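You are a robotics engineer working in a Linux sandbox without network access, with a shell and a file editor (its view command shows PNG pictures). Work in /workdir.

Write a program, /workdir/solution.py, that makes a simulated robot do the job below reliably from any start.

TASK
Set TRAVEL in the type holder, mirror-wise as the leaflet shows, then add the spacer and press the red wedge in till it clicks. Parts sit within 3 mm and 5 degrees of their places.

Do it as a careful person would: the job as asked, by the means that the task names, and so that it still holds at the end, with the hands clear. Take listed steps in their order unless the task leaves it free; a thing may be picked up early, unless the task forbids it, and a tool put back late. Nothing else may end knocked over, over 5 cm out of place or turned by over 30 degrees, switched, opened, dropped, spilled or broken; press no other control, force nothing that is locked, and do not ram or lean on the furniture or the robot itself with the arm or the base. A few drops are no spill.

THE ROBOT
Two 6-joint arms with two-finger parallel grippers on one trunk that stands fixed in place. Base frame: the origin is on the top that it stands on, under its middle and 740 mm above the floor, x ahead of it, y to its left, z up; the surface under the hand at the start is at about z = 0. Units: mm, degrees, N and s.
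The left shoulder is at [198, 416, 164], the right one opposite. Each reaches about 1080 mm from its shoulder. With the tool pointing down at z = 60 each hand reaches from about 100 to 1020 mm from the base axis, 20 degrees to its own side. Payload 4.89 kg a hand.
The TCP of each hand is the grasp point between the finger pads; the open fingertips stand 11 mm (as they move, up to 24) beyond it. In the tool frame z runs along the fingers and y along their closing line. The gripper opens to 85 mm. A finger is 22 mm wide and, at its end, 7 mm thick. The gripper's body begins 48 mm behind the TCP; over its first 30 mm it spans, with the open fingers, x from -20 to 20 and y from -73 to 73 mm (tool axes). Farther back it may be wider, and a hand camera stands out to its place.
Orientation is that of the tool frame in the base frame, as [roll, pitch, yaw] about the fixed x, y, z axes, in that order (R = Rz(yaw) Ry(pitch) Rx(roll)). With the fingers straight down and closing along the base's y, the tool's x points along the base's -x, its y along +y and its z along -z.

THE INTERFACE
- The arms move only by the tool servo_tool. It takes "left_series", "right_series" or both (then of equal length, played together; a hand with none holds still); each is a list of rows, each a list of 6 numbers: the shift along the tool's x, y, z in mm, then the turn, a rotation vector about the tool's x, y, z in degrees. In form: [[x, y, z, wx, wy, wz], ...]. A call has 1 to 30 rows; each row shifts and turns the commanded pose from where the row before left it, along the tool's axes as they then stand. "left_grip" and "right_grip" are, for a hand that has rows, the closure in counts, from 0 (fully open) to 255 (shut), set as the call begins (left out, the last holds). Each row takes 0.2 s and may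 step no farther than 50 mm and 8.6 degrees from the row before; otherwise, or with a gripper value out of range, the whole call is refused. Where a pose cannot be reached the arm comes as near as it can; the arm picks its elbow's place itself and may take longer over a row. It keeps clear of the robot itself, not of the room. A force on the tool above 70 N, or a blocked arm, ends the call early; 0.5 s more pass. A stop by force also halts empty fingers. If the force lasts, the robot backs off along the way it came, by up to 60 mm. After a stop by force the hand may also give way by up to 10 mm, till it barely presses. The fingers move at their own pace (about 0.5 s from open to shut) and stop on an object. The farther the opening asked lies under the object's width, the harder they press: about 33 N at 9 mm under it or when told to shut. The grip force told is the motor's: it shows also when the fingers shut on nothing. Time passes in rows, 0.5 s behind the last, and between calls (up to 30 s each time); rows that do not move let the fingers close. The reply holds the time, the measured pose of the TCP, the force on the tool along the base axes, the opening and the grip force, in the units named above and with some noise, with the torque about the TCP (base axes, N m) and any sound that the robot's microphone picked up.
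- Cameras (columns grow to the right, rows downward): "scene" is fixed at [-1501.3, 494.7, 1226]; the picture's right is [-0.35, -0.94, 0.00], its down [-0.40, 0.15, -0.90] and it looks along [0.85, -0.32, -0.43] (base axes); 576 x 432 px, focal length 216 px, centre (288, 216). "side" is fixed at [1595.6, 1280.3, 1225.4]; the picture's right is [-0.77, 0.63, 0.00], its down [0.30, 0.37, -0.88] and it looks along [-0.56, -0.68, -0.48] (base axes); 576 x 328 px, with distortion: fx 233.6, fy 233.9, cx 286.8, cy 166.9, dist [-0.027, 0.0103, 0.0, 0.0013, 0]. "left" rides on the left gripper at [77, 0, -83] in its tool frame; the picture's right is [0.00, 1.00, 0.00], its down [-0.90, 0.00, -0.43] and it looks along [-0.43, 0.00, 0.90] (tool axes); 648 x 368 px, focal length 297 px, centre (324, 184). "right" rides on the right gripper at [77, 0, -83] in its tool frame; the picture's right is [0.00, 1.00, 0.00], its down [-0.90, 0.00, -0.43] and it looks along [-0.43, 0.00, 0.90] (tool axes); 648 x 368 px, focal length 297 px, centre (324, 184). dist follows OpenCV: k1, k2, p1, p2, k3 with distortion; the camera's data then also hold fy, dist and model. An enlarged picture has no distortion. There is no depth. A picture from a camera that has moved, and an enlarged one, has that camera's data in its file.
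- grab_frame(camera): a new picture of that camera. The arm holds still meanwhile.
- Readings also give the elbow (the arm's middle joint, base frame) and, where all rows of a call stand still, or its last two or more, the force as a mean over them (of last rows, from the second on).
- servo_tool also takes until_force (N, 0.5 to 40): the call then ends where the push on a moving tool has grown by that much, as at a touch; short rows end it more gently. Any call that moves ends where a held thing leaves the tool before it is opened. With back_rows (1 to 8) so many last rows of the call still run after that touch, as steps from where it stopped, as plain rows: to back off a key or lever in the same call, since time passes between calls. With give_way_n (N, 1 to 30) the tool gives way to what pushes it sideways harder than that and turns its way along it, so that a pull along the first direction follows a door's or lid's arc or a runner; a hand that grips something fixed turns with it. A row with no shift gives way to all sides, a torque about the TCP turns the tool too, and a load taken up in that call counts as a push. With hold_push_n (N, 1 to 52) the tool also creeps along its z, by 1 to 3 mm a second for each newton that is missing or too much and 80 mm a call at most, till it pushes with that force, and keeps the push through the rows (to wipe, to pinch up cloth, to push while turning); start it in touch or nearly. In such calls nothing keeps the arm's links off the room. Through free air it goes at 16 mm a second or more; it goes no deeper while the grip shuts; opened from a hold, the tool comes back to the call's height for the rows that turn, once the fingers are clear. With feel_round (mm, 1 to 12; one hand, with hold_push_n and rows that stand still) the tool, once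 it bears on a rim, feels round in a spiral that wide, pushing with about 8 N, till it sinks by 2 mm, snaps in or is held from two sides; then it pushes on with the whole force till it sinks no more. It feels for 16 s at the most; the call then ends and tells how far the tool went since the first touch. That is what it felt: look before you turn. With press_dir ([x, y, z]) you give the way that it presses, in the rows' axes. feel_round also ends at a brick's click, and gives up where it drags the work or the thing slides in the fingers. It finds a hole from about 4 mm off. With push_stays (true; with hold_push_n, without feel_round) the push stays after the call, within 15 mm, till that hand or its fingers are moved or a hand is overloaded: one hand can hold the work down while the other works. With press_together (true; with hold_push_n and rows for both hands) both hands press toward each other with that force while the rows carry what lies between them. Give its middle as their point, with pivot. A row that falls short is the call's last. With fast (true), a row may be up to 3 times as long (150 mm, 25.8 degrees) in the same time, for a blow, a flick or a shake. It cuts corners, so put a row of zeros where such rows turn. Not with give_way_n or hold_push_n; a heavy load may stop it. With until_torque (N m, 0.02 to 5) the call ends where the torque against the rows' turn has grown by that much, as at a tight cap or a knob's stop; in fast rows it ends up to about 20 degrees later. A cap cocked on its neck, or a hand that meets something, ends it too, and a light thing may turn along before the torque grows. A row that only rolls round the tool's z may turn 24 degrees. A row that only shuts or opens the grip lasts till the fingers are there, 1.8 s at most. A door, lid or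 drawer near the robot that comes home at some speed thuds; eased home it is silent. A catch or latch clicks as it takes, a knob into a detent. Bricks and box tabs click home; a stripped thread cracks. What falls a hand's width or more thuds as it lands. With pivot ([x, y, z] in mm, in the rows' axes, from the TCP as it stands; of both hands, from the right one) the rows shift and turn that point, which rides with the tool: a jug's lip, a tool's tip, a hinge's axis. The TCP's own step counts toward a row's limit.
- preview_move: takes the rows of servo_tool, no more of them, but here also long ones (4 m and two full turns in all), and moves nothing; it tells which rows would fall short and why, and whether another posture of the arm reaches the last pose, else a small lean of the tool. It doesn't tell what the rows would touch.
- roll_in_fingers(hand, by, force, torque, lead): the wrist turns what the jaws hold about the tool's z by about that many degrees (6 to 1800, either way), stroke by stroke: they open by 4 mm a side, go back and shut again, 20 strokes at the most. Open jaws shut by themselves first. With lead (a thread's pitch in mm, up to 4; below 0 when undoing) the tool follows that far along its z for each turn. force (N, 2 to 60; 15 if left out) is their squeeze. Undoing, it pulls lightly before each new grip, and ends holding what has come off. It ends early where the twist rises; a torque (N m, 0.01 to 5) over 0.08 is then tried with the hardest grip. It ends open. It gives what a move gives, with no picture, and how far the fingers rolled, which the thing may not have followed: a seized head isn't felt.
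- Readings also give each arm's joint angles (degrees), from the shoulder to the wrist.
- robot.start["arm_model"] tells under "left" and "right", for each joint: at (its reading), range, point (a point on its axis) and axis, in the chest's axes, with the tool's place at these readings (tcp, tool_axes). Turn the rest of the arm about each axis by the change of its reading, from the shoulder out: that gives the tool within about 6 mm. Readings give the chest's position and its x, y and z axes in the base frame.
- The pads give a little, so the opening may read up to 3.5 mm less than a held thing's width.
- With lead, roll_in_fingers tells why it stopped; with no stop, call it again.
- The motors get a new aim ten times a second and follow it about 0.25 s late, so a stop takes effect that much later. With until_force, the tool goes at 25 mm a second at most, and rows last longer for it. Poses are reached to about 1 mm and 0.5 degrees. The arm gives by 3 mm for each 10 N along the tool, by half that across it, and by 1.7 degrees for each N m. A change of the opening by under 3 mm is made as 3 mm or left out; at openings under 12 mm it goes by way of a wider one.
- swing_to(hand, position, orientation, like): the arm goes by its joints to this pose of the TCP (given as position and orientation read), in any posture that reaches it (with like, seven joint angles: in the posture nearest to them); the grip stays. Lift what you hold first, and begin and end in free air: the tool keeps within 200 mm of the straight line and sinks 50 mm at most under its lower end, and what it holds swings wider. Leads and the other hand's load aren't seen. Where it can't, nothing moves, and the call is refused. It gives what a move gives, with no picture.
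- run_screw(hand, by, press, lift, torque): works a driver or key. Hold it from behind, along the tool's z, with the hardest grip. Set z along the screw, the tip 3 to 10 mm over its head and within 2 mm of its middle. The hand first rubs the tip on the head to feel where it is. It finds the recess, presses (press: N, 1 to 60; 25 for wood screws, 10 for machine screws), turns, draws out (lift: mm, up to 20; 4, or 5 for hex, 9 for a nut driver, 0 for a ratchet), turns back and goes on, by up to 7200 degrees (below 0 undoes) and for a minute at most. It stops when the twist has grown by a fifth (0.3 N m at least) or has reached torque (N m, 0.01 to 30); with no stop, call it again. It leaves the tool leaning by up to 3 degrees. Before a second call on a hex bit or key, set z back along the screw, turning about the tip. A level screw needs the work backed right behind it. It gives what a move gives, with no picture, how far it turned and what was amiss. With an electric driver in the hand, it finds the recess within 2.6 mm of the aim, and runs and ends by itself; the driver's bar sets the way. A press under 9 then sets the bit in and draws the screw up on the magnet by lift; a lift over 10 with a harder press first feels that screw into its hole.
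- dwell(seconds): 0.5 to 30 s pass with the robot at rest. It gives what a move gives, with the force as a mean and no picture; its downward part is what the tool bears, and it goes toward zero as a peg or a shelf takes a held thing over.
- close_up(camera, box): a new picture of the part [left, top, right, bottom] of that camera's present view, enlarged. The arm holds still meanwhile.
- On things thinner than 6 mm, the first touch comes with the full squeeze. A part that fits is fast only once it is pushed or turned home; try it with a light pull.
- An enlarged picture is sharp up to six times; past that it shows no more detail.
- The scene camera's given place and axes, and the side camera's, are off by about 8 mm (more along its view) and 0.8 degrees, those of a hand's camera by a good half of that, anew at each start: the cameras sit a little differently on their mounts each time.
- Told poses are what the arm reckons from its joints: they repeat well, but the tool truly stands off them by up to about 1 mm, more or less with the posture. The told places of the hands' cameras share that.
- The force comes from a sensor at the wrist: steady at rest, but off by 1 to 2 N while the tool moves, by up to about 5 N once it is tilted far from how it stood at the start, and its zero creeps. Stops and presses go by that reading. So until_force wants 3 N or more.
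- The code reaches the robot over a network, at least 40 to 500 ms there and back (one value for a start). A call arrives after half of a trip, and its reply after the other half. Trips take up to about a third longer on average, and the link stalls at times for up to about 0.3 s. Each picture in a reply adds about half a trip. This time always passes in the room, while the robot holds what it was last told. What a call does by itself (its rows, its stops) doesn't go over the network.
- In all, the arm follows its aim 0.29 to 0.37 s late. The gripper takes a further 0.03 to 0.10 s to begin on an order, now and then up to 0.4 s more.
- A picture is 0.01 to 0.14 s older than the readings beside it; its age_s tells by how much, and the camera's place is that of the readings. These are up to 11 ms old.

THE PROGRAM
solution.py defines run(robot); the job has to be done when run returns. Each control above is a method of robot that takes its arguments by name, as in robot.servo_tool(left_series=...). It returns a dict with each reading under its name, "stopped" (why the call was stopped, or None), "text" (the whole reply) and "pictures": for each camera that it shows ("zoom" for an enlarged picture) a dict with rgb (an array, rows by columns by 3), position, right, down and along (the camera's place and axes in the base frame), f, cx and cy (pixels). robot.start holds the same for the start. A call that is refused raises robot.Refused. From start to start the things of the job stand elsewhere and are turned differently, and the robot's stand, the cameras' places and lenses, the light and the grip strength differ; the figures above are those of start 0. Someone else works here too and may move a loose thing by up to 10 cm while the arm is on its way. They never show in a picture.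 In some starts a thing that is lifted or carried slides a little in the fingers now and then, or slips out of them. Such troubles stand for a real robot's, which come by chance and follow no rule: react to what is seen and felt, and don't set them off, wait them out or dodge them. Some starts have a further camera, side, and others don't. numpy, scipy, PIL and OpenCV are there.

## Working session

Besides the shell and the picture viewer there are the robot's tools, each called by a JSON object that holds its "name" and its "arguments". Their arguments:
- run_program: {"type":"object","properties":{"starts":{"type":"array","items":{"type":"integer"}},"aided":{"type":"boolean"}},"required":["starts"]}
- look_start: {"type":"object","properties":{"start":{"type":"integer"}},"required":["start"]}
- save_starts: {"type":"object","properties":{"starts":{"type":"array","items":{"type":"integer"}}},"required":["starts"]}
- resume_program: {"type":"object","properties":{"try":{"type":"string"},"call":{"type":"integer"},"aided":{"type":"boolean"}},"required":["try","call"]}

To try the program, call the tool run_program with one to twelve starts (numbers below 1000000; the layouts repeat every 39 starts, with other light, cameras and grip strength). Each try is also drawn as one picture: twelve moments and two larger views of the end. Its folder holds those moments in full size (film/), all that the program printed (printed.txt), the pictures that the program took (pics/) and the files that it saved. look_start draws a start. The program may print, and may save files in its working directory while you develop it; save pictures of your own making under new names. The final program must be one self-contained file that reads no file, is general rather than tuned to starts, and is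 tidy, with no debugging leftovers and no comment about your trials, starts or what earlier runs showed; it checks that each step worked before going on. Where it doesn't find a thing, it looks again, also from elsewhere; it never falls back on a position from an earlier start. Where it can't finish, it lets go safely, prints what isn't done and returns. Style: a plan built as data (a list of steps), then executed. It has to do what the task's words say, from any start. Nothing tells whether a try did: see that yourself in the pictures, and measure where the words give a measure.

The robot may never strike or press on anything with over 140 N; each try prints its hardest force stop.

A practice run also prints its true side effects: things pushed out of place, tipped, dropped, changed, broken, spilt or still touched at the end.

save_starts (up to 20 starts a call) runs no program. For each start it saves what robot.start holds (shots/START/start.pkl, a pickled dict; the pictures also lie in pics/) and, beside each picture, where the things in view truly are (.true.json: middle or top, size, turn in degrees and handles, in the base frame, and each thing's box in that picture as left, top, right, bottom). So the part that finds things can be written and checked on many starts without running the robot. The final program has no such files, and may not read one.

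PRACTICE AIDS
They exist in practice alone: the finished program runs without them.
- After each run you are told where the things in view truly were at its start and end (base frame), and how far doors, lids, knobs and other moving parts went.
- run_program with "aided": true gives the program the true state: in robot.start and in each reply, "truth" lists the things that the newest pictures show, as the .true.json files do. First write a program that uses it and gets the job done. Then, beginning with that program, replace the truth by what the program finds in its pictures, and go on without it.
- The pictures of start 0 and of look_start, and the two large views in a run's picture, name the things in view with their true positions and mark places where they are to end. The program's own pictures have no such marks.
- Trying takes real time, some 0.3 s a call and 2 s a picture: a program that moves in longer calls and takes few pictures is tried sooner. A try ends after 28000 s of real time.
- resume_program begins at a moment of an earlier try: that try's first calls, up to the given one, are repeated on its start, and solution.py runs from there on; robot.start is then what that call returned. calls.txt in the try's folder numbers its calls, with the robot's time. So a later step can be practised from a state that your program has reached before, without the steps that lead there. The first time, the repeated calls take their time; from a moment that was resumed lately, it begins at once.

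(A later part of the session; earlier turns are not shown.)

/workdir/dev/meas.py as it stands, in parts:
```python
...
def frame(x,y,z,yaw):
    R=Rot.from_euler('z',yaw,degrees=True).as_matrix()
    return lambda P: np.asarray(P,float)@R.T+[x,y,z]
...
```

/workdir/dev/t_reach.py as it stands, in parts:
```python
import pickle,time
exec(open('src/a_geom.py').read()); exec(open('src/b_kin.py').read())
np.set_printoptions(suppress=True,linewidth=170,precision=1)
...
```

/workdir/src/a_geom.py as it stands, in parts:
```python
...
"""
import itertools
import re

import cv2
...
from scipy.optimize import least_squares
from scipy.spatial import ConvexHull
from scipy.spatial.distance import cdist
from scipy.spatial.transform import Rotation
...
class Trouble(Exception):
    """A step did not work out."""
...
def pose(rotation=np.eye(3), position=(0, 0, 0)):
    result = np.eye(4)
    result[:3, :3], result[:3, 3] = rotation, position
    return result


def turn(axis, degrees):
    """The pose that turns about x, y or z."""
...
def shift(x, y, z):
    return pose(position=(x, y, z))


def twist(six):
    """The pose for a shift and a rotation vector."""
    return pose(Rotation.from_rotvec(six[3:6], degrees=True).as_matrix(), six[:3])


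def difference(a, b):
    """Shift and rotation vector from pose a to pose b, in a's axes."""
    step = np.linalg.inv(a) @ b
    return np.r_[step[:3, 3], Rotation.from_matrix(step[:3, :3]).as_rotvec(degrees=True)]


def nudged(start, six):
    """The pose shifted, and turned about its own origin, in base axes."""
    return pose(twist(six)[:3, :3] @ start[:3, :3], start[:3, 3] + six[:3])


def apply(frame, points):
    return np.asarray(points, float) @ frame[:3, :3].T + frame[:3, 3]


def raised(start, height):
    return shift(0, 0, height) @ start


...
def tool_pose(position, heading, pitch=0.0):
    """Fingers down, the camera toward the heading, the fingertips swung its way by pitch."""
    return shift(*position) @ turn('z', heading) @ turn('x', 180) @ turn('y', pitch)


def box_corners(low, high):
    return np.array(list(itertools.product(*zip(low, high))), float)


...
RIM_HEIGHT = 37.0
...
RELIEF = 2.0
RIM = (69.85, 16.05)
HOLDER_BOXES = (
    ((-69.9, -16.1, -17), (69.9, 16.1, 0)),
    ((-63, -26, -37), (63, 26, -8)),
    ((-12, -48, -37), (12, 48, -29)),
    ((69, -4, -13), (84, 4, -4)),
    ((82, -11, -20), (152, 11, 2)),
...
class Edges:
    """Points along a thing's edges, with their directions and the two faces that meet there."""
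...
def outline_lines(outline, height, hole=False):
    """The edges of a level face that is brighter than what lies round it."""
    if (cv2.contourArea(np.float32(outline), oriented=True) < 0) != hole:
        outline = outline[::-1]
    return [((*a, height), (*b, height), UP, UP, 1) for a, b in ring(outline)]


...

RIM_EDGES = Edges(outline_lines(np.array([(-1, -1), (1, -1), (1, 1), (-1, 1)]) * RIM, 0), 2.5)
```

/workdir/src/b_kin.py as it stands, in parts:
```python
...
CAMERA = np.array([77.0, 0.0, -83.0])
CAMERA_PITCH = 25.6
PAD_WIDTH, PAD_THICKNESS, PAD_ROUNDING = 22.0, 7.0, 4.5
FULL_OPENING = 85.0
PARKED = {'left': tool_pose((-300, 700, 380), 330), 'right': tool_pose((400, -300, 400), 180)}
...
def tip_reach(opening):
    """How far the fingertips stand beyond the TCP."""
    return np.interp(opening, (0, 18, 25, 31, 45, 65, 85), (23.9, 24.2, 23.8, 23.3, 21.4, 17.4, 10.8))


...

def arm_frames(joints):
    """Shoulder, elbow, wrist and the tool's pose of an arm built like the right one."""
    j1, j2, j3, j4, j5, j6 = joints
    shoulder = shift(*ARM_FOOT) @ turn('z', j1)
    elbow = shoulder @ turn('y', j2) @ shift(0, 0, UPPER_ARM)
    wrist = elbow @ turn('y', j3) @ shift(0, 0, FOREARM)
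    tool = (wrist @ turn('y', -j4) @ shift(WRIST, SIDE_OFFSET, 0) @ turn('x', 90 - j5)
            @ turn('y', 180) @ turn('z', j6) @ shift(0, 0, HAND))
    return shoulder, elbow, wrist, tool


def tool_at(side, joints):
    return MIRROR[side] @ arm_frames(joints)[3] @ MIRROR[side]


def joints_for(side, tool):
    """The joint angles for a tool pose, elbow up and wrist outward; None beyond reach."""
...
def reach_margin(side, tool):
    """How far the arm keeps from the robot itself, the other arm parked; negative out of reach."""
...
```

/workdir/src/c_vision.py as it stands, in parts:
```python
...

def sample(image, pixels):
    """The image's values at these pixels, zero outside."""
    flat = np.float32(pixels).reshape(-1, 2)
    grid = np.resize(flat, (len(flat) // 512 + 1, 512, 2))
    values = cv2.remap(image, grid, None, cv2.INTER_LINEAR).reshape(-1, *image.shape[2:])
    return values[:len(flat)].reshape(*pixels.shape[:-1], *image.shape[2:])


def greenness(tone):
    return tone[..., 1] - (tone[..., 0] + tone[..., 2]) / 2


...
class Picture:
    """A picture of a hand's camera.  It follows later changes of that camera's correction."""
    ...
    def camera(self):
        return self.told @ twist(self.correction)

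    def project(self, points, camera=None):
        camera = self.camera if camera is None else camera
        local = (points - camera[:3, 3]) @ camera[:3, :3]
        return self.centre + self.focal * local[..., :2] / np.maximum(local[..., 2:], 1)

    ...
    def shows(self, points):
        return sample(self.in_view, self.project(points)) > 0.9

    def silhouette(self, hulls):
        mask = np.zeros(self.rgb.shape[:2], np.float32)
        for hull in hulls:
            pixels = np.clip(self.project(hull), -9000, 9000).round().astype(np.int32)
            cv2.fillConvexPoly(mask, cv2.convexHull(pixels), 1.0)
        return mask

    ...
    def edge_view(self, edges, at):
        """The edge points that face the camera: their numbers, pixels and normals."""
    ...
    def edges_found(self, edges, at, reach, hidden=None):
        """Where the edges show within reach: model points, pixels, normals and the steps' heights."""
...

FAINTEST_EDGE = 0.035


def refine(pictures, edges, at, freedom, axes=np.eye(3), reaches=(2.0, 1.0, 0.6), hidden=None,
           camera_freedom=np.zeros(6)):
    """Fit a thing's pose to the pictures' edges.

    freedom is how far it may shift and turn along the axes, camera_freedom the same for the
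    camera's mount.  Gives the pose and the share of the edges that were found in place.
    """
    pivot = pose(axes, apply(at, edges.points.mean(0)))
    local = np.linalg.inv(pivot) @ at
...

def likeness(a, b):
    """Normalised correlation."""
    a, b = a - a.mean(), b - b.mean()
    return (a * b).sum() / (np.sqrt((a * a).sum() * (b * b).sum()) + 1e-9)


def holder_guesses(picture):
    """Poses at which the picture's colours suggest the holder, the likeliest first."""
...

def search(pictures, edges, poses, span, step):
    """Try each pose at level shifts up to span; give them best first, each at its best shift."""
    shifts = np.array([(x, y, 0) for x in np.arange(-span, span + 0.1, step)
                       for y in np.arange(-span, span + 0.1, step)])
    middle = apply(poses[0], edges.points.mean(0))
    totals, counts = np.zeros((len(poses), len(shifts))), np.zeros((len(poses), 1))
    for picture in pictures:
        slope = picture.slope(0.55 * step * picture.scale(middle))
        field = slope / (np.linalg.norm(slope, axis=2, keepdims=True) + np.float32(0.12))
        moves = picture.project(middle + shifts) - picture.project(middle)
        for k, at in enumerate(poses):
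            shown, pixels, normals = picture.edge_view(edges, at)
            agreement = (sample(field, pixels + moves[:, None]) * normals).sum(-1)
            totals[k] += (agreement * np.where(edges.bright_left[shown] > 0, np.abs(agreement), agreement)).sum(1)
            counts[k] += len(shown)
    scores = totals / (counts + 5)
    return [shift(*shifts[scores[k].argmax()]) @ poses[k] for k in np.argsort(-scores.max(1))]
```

View /tmp/m0.png

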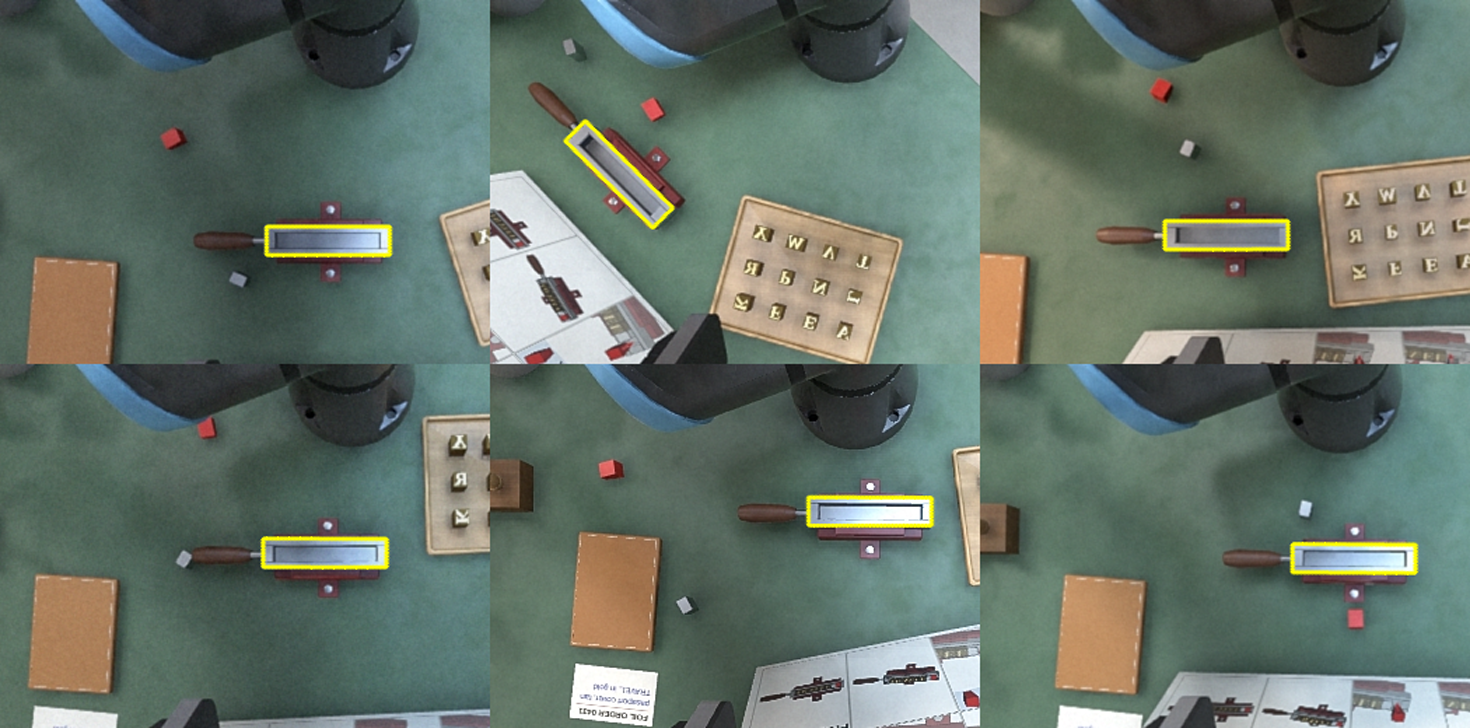

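```bash
cd /workdir; python3 - <<'EOF'
s=open('src/c_vision.py').read()
a=s.index("def refine("); b=s.index("def likeness")
s=s[:a]+'''def refine(pictures, edges, at, freedom, axes=np.eye(3), reaches=(1.5, 0.8, 0.6), hidden=None):
    """Fit a thing's pose to the pictures' edges; freedom is how far it may shift and turn in those axes.

    Gives the pose and the share of its edges that were found in place.
    """
    pivot = pose(axes, apply(at, edges.points.mean(0)))
    local = np.linalg.inv(pivot) @ at
    free = np.flatnonzero(freedom)
    stiffness = np.array(freedom, float)[free] ** -2
    scales = [picture.scale(pivot[:3, 3]) for picture in pictures]
    values = np.zeros(6)

    def misses(values, found):
        placed = pivot @ twist(values) @ local
        return np.concatenate([((picture.project(apply(placed, points)) - pixels) * normals).sum(1) / scale
                               for picture, scale, (points, pixels, normals, _) in zip(pictures, scales, found)])

    for reach in reaches:
        found = [picture.edges_found(edges, pivot @ twist(values) @ local, reach, hidden) for picture in pictures]
        strong = np.concatenate([steps for *_, steps in found]) > FAINTEST_EDGE
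        if strong.sum() < 8:
            return at, 0.0
        miss = misses(values, found)
        slopes = np.column_stack([(misses(values + 0.01 * np.eye(6)[k], found) - miss) / 0.01 for k in free])
        change = np.zeros(len(free))
        for spread in np.array([1.0, 0.5, 0.3, 0.3]) * reach:
            weighted = slopes.T * strong / (1 + ((miss + slopes @ change) / spread) ** 2) / EDGE_NOISE ** 2
            change = -np.linalg.solve(weighted @ slopes + np.diag(stiffness),
                                      weighted @ miss + stiffness * values[free])
        values[free] += change
    tolerance = max(0.35, 0.7 / min(scales))
    return pivot @ twist(values) @ local, np.mean(strong & (np.abs(misses(values, found)) < tolerance))


'''+s[b:]
s=s.replace("FAINTEST_EDGE = 0.035","FAINTEST_EDGE, EDGE_NOISE = 0.035, 0.5")
a=s.index("def search(")
s=s[:a]+'''def search(pictures, edges, poses, span, step, plane=np.eye(3)[:2]):
    """Try each pose at shifts up to span in that plane; give them best first, each at its best shift."""
    steps = np.arange(-span, span + 0.1, step)
    shifts = np.array(list(itertools.product(steps, steps))) @ plane
    middle = apply(poses[0], edges.points.mean(0))
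    totals, counts = np.zeros((len(poses), len(shifts))), np.zeros((len(poses), 1))
    for picture in pictures:
        slope = picture.slope(0.55 * step * picture.scale(middle))
        field = slope / (np.linalg.norm(slope, axis=2, keepdims=True) + np.float32(0.12))
        moves = picture.project(middle + shifts) - picture.project(middle)
        for k, at in enumerate(poses):
            shown, pixels, normals = picture.edge_view(edges, at)
            agreement = np.einsum('snk,nk->sn', sample(field, pixels + moves[:, None]), normals)
            totals[k] += (agreement * np.where(edges.bright_left[shown] > 0, np.abs(agreement), agreement)).sum(1)
            counts[k] += len(shown)
    scores = totals / (counts + 5)
    return [shift(*shifts[scores[k].argmax()]) @ poses[k] for k in np.argsort(-scores.max(1))]


def rim_in(picture, guess):
    """The rim's pose as this one picture shows it, and the share of its edges found."""
    at = search([picture], RIM_EDGES, [guess @ turn('z', yaw) for yaw in range(-6, 7, 2)], 16, 2)[0]
    return refine([picture], RIM_EDGES, at, (5, 5, 5, 1, 1, 3), reaches=(3, 1.5, 0.8))


def fit_camera(sightings, holder, correction):
    """Correct the camera's mount so that all sightings of the rim's corners agree; give the holder's pose."""
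    def placed(values):
        return nudged(holder, np.r_[values[6:9], 0, 0, values[9]])

    def misses(values):
        corners = apply(placed(values), RIM_CORNERS)
        seen = [(picture.project(corners, picture.told @ twist(values)) - pixels) / picture.scale(holder[:3, 3])
                for picture, pixels in sightings]
        return np.r_[np.ravel(seen) / 0.2, values[:6] / MOUNT_DOUBT, (corners[0, 2] - RIM_HEIGHT) / 1.0]

    values = least_squares(misses, np.r_[correction, np.zeros(4)], loss='soft_l1', f_scale=2.0).x
    correction[:] = values[:6]
    return placed(values)


'''
s=s.replace("def sample(image","MOUNT_DOUBT = np.array([3.0, 3.0, 4.0, 0.4, 0.4, 0.4])\n\n\ndef sample(image")
open('src/c_vision.py','w').write(s)
s=open('src/a_geom.py').read()
s=s.replace("RIM_EDGES = Edges(outline_lines(np.array([(-1, -1), (1, -1), (1, 1), (-1, 1)]) * RIM, 0), 2.5)",
"RIM_CORNERS = np.array([(-1, -1, 0), (1, -1, 0), (1, 1, 0), (-1, 1, 0)]) * (69.85, 16.05, 0)\nRIM_EDGES = Edges(outline_lines(RIM_CORNERS[:, :2], 0), 2.5)").replace("RIM = (69.85, 16.05)\n","")
s=s.replace("import itertools\nimport re\n","import functools\nimport itertools\nfrom collections import namedtuple\n").replace("from scipy.spatial import ConvexHull\n","")
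open('src/a_geom.py','w').write(s)
s=open('src/b_kin.py').read()
s=s.replace("CAMERA_PITCH = 25.6\n","CAMERA_PITCH = 25.6\nCAMERA_AXIS = turn('y', -CAMERA_PITCH)[:3, 2]\n")
s=s.replace('''def arm_frames(joints):''','''def pad_points(opening, spacing):
    """Points over a pad's face with its rounded corners, as (x, 0, z) in the tool frame."""
    half = PAD_WIDTH / 2
    x, back = np.meshgrid(np.linspace(-half, half, int(PAD_WIDTH / spacing) + 1), np.arange(0, 30, spacing))
    outward = np.maximum(np.abs(x) - half + PAD_ROUNDING, 0)
    back = back + PAD_ROUNDING - np.sqrt(PAD_ROUNDING ** 2 - outward ** 2)
    return np.column_stack([x.ravel(), 0 * x.ravel(), tip_reach(opening) - back.ravel()])


@functools.lru_cache(None)
def hand_points(opening):
    """Points over the outside of the whole hand, in the tool frame."""
    def lattice(low, high, spacing):
        return list(itertools.product(*[np.linspace(a, b, int((b - a) / spacing) + 2) for a, b in zip(low, high)]))

    gap, tip = opening / 2, tip_reach(opening)
    finger = np.vstack([pad_points(opening, 4.4) + (0, gap + y, 0) for y in (0, PAD_THICKNESS)]
                       + [lattice((-7.5, gap + 13, tip - 30), (7.5, gap + 13.5, tip - 6), 7),
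                          lattice((-14, gap, tip - 45), (14, gap + 24, tip - 36), 15),
                          lattice((-20, 0, -78), (20, 73, -48), 35)])
    body = [(40 * np.cos(a), 40 * np.sin(a), z) for a in np.radians(range(0, 360, 45)) for z in range(-80, -300, -40)]
    return np.vstack([finger, finger * (1, -1, 1), body, lattice((65, -22, -120), (97, 22, -78), 30),
                      lattice((-57, -20, -122), (-35, 20, -80), 50)])


def looking_at(point, distance, heading, pitch):
    """The tool's pose that puts the point in the middle of its camera's picture."""
    tool = tool_pose((0, 0, 0), heading, pitch)
    return shift(*(point - apply(tool, CAMERA + distance * CAMERA_AXIS))) @ tool


def arm_frames(joints):''')
open('src/b_kin.py','w').write(s)
EOF
cat > src/d_scene.py <<'EOF'
# ---------------------------------------------------------------- what stands on the table

Care = namedtuple('Care', 'reach gap intrusion')
CARES = (Care(8, 1.5, 0), Care(4, 1.2, 30), Care(1, 0.3, 300))
CELL, MAP_CORNER, TALLEST = 10.0, np.array([-500.0, -700.0]), 300.0
CELLS = MAP_CORNER + CELL * np.moveaxis(np.indices((150, 190)), 0, -1)
TABLE_GREEN = 0.09


def grown(hull, margin):
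    """A hull's corners with a level margin round them."""
    return np.vstack([hull + (margin * np.cos(a), margin * np.sin(a), 0) for a in np.radians(range(0, 360, 45))])


class Room:
    """The free room over the table: known things as upright boxes, all else as a map of heights."""

    def __init__(self, hulls, table, heights):
        self.table, self.heights = table, heights
        boxes = [cv2.minAreaRect(np.float32(hull[:, :2])) for hull in hulls]
        self.axes = np.reshape([turn('z', angle)[:2, :2].T for _, _, angle in boxes], (-1, 2))
        self.middles = (self.axes * np.repeat([box[0] for box in boxes], 2, axis=0).reshape(-1, 2)).sum(1)
        self.halves = np.ravel([box[1] for box in boxes]) / 2
        self.tops = np.array([hull[:, 2].max() for hull in hulls])

    def gaps(self, points):
        """Each point's distance from the table and the known things; negative inside."""
        beside = np.abs(points[:, :2] @ self.axes.T - self.middles) - self.halves
        apart = np.maximum(np.maximum(beside[:, ::2], beside[:, 1::2]), points[:, 2:] - self.tops)
        return np.minimum(apart.min(1, initial=np.inf), points[:, 2] - self.table)

    def intrusion(self, points):
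        """How deep the points reach into room that was not seen to be empty."""
        cells = np.clip(np.round((points[:, :2] - MAP_CORNER) / CELL), 0, np.array(self.heights.shape) - 1)
        return (self.heights[tuple(cells.astype(int).T)] - points[:, 2]).max()

    def allows(self, side, tool, opening, care):
        if reach_margin(side, tool) < care.reach:
            return False
        points = apply(tool, hand_points(round(opening)))
        return self.intrusion(points) <= care.intrusion and self.gaps(points).min() >= care.gap

    def hides(self, points, eye):
        toward = (eye - points) / np.linalg.norm(eye - points, axis=1, keepdims=True)
        rays = points[:, None] + np.array([1.5, 4, 8, 13, 19, 26])[:, None] * toward[:, None]
        return (self.gaps(rays.reshape(-1, 3)) < -0.2).reshape(rays.shape[:2]).any(1)


class Scene:
    """Where things were last seen."""

    def __init__(self):
        self.holder, self.places, self.spares = None, {}, []
        self.heights = np.full(CELLS.shape[:2], TALLEST)
        self.bare = np.zeros(CELLS.shape[:2], bool)

    @property
    def table(self):
        return 0.0 if self.holder is None else self.holder[2, 3] - RIM_HEIGHT

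    def holder_hulls(self):
        return [] if self.holder is None else [apply(self.holder, box_corners(*box)) for box in HOLDER_BOXES]

    def room(self, without=None):
        parts = [apply(at, part.corners) for part, at in self.places.items() if part is not without]
        return Room(self.holder_hulls() + parts + self.spares, self.table, self.heights)

    def chart(self, pictures):
        """Map how tall unknown things may be: room is empty where the table shows through it."""
        low = [grown(hull, 6) for hull in self.holder_hulls()] + [grown(hull, 42) for hull in self.spares]
        low += [grown(apply(at, part.corners), 42 if part.outlines else 6) for part, at in self.places.items()]
        levels = np.arange(0, TALLEST + 1, 15)
        points = np.stack([np.dstack([CELLS, np.full(CELLS.shape[:2], self.table + z)]) for z in levels], axis=2)
        empty = np.zeros(points.shape[:3], bool)
        empty[..., -1] = True
        for picture in pictures:
            green = np.float32(cv2.blur(greenness(picture.tone), (3, 3)) > TABLE_GREEN) * picture.in_view
            through = np.maximum(green, picture.silhouette(low) * picture.in_view)
            pixels = picture.project(points)
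            empty |= sample(cv2.erode(through, None), pixels) > 0.5
            self.bare |= sample(green, pixels[:, :, 0]) > 0.5
        tall = ndimage.maximum_filter(levels[empty.argmax(2)], 3)
        self.heights = self.table + np.where(tall > 0, tall, -TALLEST)

    def free_spots(self, without):
        """Places on the bare table with room round them, the handiest first."""
        points = np.column_stack([CELLS.reshape(-1, 2), np.full(self.bare.size, self.table)])
        lowered = Room(self.room(without).hulls, -np.inf, self.heights)
        room = np.minimum(ndimage.distance_transform_edt(self.bare).ravel() * CELL, lowered.gaps(points))
        merit = np.where(room > 40, np.minimum(room, 80), -np.inf) - 0.2 * np.linalg.norm(points - self.holder[:3, 3], axis=1)
        spots = []
        while len(spots) < 6 and merit.max() > -np.inf:
            spots.append(points[merit.argmax(), :2])
            merit[np.linalg.norm(points[:, :2] - spots[-1], axis=1) < 70] = -np.inf
        return spots


EOF
cat > src/e_arm.py <<'EOF'
# ---------------------------------------------------------------- moving

ROW_STEP, ROW_TURN, MOST_ROWS = 36.0, 7.5, 30
TRAVEL_LEVELS = (0, 150, 220, 300, 400)


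def in_rows(poses, step=ROW_STEP):
    """The poses after the first, with others put between them so that each is one row from the last."""
    result = []
    for a, b in zip(poses, poses[1:]):
        six = difference(a, b)
        count = int(max(np.linalg.norm(six[:3]) / step, np.linalg.norm(six[3:]) / ROW_TURN)) + 1
        result += [a @ twist(six * k / count) for k in range(1, count + 1)]
    return result


def way_between(side, start, goal, level):
    """Up to the level, over by the joints, and down; None where the arm cannot get that high."""
    ends = [raised(end, max(level - end[2, 3], 0)) for end in (start, goal)]
    joints = [joints_for(side, end) for end in ends]
    if any(angles is None for angles in joints):
        return None
    count = int(np.abs(joints[1] - joints[0]).max() / 6) + 2
    over = [tool_at(side, angles) for angles in np.linspace(*joints, count)]
    for tool, height in zip(over, np.linspace(ends[0][2, 3], ends[1][2, 3], count)):
        tool[2, 3] = height
    return in_rows([start] + over + [goal])


class Arm:
    """One arm with its gripper and camera.  aim is the pose that it has been told to hold."""

    def __init__(self, robot, side):
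        self.robot, self.side = robot, side
        self.correction, self.calibrated, self.sounds = np.zeros(6), False, set()
        self.read(robot.start)
        self.aim = self.tool

    def read(self, reply):
        rotation = Rotation.from_euler('xyz', reply[self.side + '_orientation'], degrees=True)
        self.tool = pose(rotation.as_matrix(), reply[self.side + '_position'])
        self.force = np.array(reply[self.side + '_wrist_force'])
        self.opening = reply[self.side + '_gripper_width']
        self.sounds.add(str(reply.get('heard')))

    def send(self, poses, opening=None, **options):
        """One call of the servo; gives why it was stopped, if it was."""
        options[self.side + '_series'] = [difference(a, b).tolist() for a, b in zip([self.aim] + poses, poses)]
        if opening is not None:
            options[self.side + '_grip'] = int(np.clip(round(3 * (FULL_OPENING - opening)), 0, 255))
        try:
            reply = self.robot.servo_tool(**options)
        except self.robot.Refused as refusal:
            raise Trouble(f'a move was refused: {refusal}')
        self.read(reply)
        self.aim = self.tool if reply['stopped'] else poses[-1]
        return reply['stopped']

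    def follow(self, poses, opening=None, touch=None):
        """Run through the poses; with touch (N), end at a touch and tell whether there was one."""
        for first in range(0, len(poses), MOST_ROWS):
            stopped = self.send(poses[first:first + MOST_ROWS], opening, **({'until_force': touch} if touch else {}))
            if stopped and touch and 'force' in stopped:
                return True
            miss = difference(self.aim, self.tool)
            if stopped or np.linalg.norm(miss[:3]) > 6 or np.linalg.norm(miss[3:]) > 2.5:
                self.aim = self.tool
                raise Trouble(stopped or 'the arm fell short of its aim')
            self.aim = self.aim @ twist(0.4 * miss)
        return False

    def line(self, goal, step=ROW_STEP, **options):
        return self.follow(in_rows([self.aim, goal], step), **options)

    def grip(self, opening):
        self.follow([self.aim], opening)

    def travel(self, goal, room, opening=None, load=np.empty((0, 3))):
        """Go to the goal by the lowest way that keeps clear; load is what it holds, in the tool frame."""
        outline = np.vstack([hand_points(round(max(self.opening, opening or 0))), load])

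        def risk(way):
            reach = min(reach_margin(self.side, tool) for tool in way)
            points = np.vstack([apply(tool, outline) for tool in way])
            return (10 * np.clip(6 - reach, 0, 100) + 20 * max(10 - room.gaps(points).min(), 0)
                    + max(room.intrusion(points) + 10, 0))

        ways = [way for level in TRAVEL_LEVELS if (way := way_between(self.side, self.aim, goal, level))]
        if not ways:
            raise Trouble('the arm cannot get there')
        self.follow(min(ways, key=lambda way: risk(way) + 0.01 * len(way)), opening)

    def look(self):
        data = self.robot.grab_frame(camera=self.side)['pictures'][self.side]
        return Picture(data, self.correction, self.tool, self.opening)

    def close_up(self, points, margin):
        """An enlarged picture of these points and a margin (mm) round them."""
        eye = self.tool @ CAMERA_POSE @ twist(self.correction)
        local = apply(np.linalg.inv(eye), points)
        depth = np.maximum(local[:, 2:], 20)
        low = (PICTURE_SIZE / 2 + FOCAL * (local[:, :2] - margin) / depth).min(0)
        high = (PICTURE_SIZE / 2 + FOCAL * (local[:, :2] + margin) / depth).max(0)
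        half = PICTURE_SIZE / 2 * np.clip(((high - low) / PICTURE_SIZE).max(), 1 / 6, 1)
        middle = np.clip((low + high) / 2, half, PICTURE_SIZE - half)
        reply = self.robot.close_up(camera=self.side, box=np.r_[middle - half, middle + half].tolist())
        return Picture(reply['pictures']['zoom'], self.correction, self.tool, self.opening)

    def views_of(self, point, room, count):
        """Poses from which to see the point, as unlike each other as can be, in the order of the wrist's roll."""
        for care in CARES:
            poses = [looking_at(point, distance, heading, pitch) for distance in (200, 300)
                     for pitch in (0, -12, CAMERA_PITCH) for heading in range(0, 360, 30)]
            poses = [tool for tool in poses if room.allows(self.side, tool, FULL_OPENING, care._replace(gap=15))]
            if len(poses) >= count:
                break
        traits = np.array([np.r_[(point - apply(tool, CAMERA)) / 150, tool[:3, 1] / 2] for tool in poses])
        chosen = [0] if poses else []
        while len(chosen) < min(count, len(poses)):
            chosen.append(cdist(traits, traits[chosen]).min(1).argmax())
        return sorted((poses[k] for k in chosen), key=lambda tool: joints_for(self.side, tool)[5])


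EOF
python3 - <<'EOF'
s=open('/workdir/src/b_kin.py').read()
s=s.replace("CAMERA_AXIS = turn('y', -CAMERA_PITCH)[:3, 2]\n","CAMERA_POSE = shift(*CAMERA) @ turn('y', -CAMERA_PITCH) @ turn('z', 90)\nFOCAL, PICTURE_SIZE = 297.0, np.array([648.0, 368.0])\n")
s=s.replace("apply(tool, CAMERA + distance * CAMERA_AXIS)","apply(tool @ CAMERA_POSE, (0, 0, distance))")
open('/workdir/src/b_kin.py','w').write(s)
s=open('/workdir/src/d_scene.py').read()
s=s.replace('''    def gaps(self, points):
        """Each point's distance from the table and the known things; negative inside."""
        beside = np.abs(points[:, :2] @ self.axes.T - self.middles) - self.halves
        apart = np.maximum(np.maximum(beside[:, ::2], beside[:, 1::2]), points[:, 2:] - self.tops)
        return np.minimum(apart.min(1, initial=np.inf), points[:, 2] - self.table)
''','''    def apart(self, points):
        """Each point's distance from the known things; negative inside."""
        beside = np.abs(points[:, :2] @ self.axes.T - self.middles) - self.halves
        apart = np.maximum(np.maximum(beside[:, ::2], beside[:, 1::2]), points[:, 2:] - self.tops)
        return apart.min(1, initial=np.inf)

    def gap(self, points):
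        """The least distance of the points from the table and the known things."""
        return min(self.apart(points).min(), points[:, 2].min() - self.table)
''').replace("self.gaps(points).min() >= care.gap","self.gap(points) >= care.gap").replace("self.gaps(rays","self.apart(rays")
s=s.replace('''        lowered = Room(self.room(without).hulls, -np.inf, self.heights)
''','').replace("lowered.gaps(points)","self.room(without).apart(points)")
open('/workdir/src/d_scene.py','w').write(s)
s=open('/workdir/src/e_arm.py').read()
s=s.replace("room.gaps(points).min()","room.gap(points)")
open('/workdir/src/e_arm.py','w').write(s)
EOF
cat > dev/gather1.py <<'EOF'

import pickle
LOG=[]
_init=Picture.__init__
def _rec(self,data,correction,tool,opening):
    _init(self,data,correction,tool,opening); LOG.append(dict(data=dict(data),tool=tool,opening=opening,tag=TAG[0]))
Picture.__init__=_rec
TAG=['']
SURVEY_VIEWS = [tool_pose(p, 180, CAMERA_PITCH) for p in ((330, 700, 400), (380, 450, 400), (320, 130, 400))]
def run(robot):
    L,R=Arm(robot,'left'),Arm(robot,'right'); scene=Scene(); truth={}
    for A in (R,L): A.line(raised(A.aim,400-A.aim[2,3]))
    R.travel(PARKED['right'],scene.room())
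    pics=[]; best=None; TAG[0]='wide'
    for v in SURVEY_VIEWS:
        L.travel(v,scene.room()); p=L.look(); pics.append(p)
        for t in robot.grab_frame(camera='left')['truth']: truth[t['name']]=t
        g,s=next(holder_guesses(p))
        if best is None or s>best[0]: best=(s,rim_in(p,g))
    scene.holder=best[1][0]; scene.holder=shift(*scene.holder[:2,3],37)@turn('z',np.degrees(np.arctan2(scene.holder[1,0],scene.holder[0,0])))
    scene.chart(pics); S=[]; TAG[0]='cal'
    for v in L.views_of(scene.holder[:3,3],scene.room(),4):
        L.travel(v,scene.room()); p=L.close_up(apply(scene.holder,RIM_CORNERS),14)
        at,q=rim_in(p,scene.holder); c=apply(at,RIM_CORNERS)
        if q>.7 and p.shows(c).all(): S.append((p,p.project(c))); scene.holder=fit_camera(S,scene.holder,L.correction)
        print(round(q,2),end=' ')
    print(round(float(best[0]),1),len(S),L.correction.round(2),scene.holder[:3,3].round(1))
    TAG[0]='zoom'
    L.travel(SURVEY_VIEWS[1],scene.room())
    for n in ('type case','steel spacer','red locking wedge'):
        if n in truth: L.close_up(np.array([truth[n]['centre']]),100 if 'case' in n else 20)
    for n in ('brass letter v type','brass letter f type'): L.close_up(np.array([truth[n]['centre']]),55)
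    pickle.dump(dict(log=LOG,truth=truth,holder=scene.holder,correction=L.correction),open('g1.pkl','wb'))
EOF
cat src/*.py dev/gather1.py > solution.py; python3 -c "
exec(open('solution.py').read()); print(CAMERA_POSE.round(2), len(hand_points(26)))"
```

```text
[[  0.    -0.9   -0.43  77.  ]
 [  1.     0.     0.     0.  ]
 [  0.    -0.43   0.9  -83.  ]
 [  0.     0.     0.     1.  ]] 415
```

{"name": "run_program", "arguments": {"starts": [1,24], "aided": true}}

```text
start 1: the program ran to its end; ended at 55 s after 26 calls; force stops 0; side effects: none; picture: runs/019_start1/film.png
truly, at the start (base frame, mm): brass letter t type middle [357.0, 439.0, 17.0], turned -106.0 degrees; brass letter r type middle [364.0, 306.0, 17.0], turned 74.0 degrees; brass letter a type middle [440.0, 415.0, 17.0], turned 74.0 degrees; brass letter v type middle [346.0, 399.0, 17.0], turned -106.0 degrees; brass letter e type middle [428.0, 375.0, 17.0], turned -106.0 degrees; brass letter l type middle [398.0, 427.0, 17.0], turned -16.0 degrees; brass letter n type middle [387.0, 387.0, 17.0], turned -106.0 degrees; type case middle [381.0, 367.0, 6.0], turned -106.0 degrees; brass letter f type middle [417.0, 335.0, 17.0], turned -106.0 degrees; brass letter p type middle [375.0, 347.0, 17.0], turned -106.0 degrees; brass letter w type middle [334.0, 358.0, 17.0], turned 74.0 degrees; brass letter k type middle [405.0, 294.0, 17.0], turned -16.0 degrees; brass letter y type middle [323.0, 318.0, 17.0], turned -106.0 degrees
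truly, at the end (base frame, mm): brass letter t type middle [357.0, 439.0, 17.0], turned -106.0 degrees; brass letter r type middle [364.0, 306.0, 17.0], turned 74.0 degrees; brass letter a type middle [440.0, 415.0, 17.0], turned 74.0 degrees; brass letter v type middle [346.0, 399.0, 17.0], turned -106.0 degrees; brass letter e type middle [428.0, 375.0, 17.0], turned -106.0 degrees; brass letter l type middle [398.0, 427.0, 17.0], turned -16.0 degrees; steel spacer middle [97.0, 85.0, 10.0], turned -71.0 degrees; red locking wedge middle [168.0, 180.0, 4.0], turned 29.0 degrees; brass letter n type middle [387.0, 387.0, 17.0], turned -106.0 degrees; brass letter w type middle [334.0, 358.0, 17.0], turned 74.0 degrees; brass letter p type middle [375.0, 347.0, 17.0], turned -106.0 degrees; brass letter f type middle [417.0, 335.0, 17.0], turned -106.0 degrees; type case middle [381.0, 367.0, 6.0], turned -106.0 degrees; brass letter y type middle [323.0, 318.0, 17.0], turned -106.0 degrees; brass letter k type middle [405.0, 294.0, 17.0], turned -16.0 degrees
0.99 0.98 0.99 1.0 5.1 4 [ 4.99  4.83 -7.69  0.21 -0.64  0.34] [254.9 154.9  36.9]

start 24: the program ran to its end; ended at 49 s after 26 calls; force stops 0; side effects: none; picture: runs/019_start24/film.png
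truly, at the start (base frame, mm): brass letter r type middle [214.0, 588.0, 17.0], turned 98.0 degrees; brass letter a type middle [239.0, 718.0, 17.0], turned 98.0 degrees; brass letter e type middle [245.0, 677.0, 17.0], turned -82.0 degrees; red locking wedge middle [163.0, 127.0, 4.0], turned -81.0 degrees; foil order slip middle [435.0, 130.0, 0.0], turned -96.0 degrees; wooden palm middle [320.0, -113.0, 57.0], turned -90.0 degrees; passport cover middle [310.0, 135.0, 5.0], turned -94.0 degrees; palm block middle [320.0, -118.0, 15.0], turned -90.0 degrees; wooden thumb middle [185.0, 11.0, 44.0], turned -90.0 degrees; medium wooden finger middle [185.0, -39.0, 50.0], turned -90.0 degrees; short wooden finger middle [185.0, -85.0, 42.0], turned -90.0 degrees; long wooden finger middle [185.0, -131.0, 56.0], turned -90.0 degrees; finger block middle [185.0, -85.0, 10.0], turned -90.0 degrees; medium wooden finger middle [185.0, -177.0, 50.0], turned -90.0 degrees; brass letter f type middle [251.0, 635.0, 17.0], turned -82.0 degrees
truly, at the end (base frame, mm): brass letter r type middle [214.0, 588.0, 17.0], turned 98.0 degrees; brass letter a type middle [239.0, 718.0, 17.0], turned 98.0 degrees; brass letter v type middle [160.0, 665.0, 17.0], turned -82.0 degrees; brass letter e type middle [245.0, 677.0, 17.0], turned -82.0 degrees; brass letter l type middle [197.0, 712.0, 17.0], turned 8.0 degrees; steel spacer middle [326.0, 224.0, 10.0], turned -60.0 degrees; red locking wedge middle [163.0, 127.0, 4.0], turned -81.0 degrees; foil stamp leaflet middle [453.0, 529.0, 133.0], turned -79.0 degrees; wooden palm middle [320.0, -113.0, 57.0], turned -90.0 degrees; marble plinth middle [225.0, -320.0, 66.0], turned -90.0 degrees; brass letter k type middle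 [257.0, 594.0, 17.0], turned 8.0 degrees; medium wooden finger middle [185.0, -177.0, 50.0], turned -90.0 degrees; long wooden finger middle [185.0, -131.0, 56.0], turned -90.0 degrees; palm block middle [320.0, -118.0, 15.0], turned -90.0 degrees; brass letter f type middle [251.0, 635.0, 17.0], turned -82.0 degrees
1.0 0.98 1.0 0.87 6.0 4 [-1.85  0.85  2.93  0.43 -0.55  1.37] [218.9 440.3  37.4]
```

```bash
cd /workdir; sed -i 's/MOUNT_DOUBT = np.array(\[3.0, 3.0, 4.0, 0.4, 0.4, 0.4\])/MOUNT_DOUBT = np.array([4.0, 4.0, 6.0, 0.6, 0.6, 0.6])/' src/c_vision.py; cat src/*.py dev/gather1.py > solution.py
```

```text
(no output)
```

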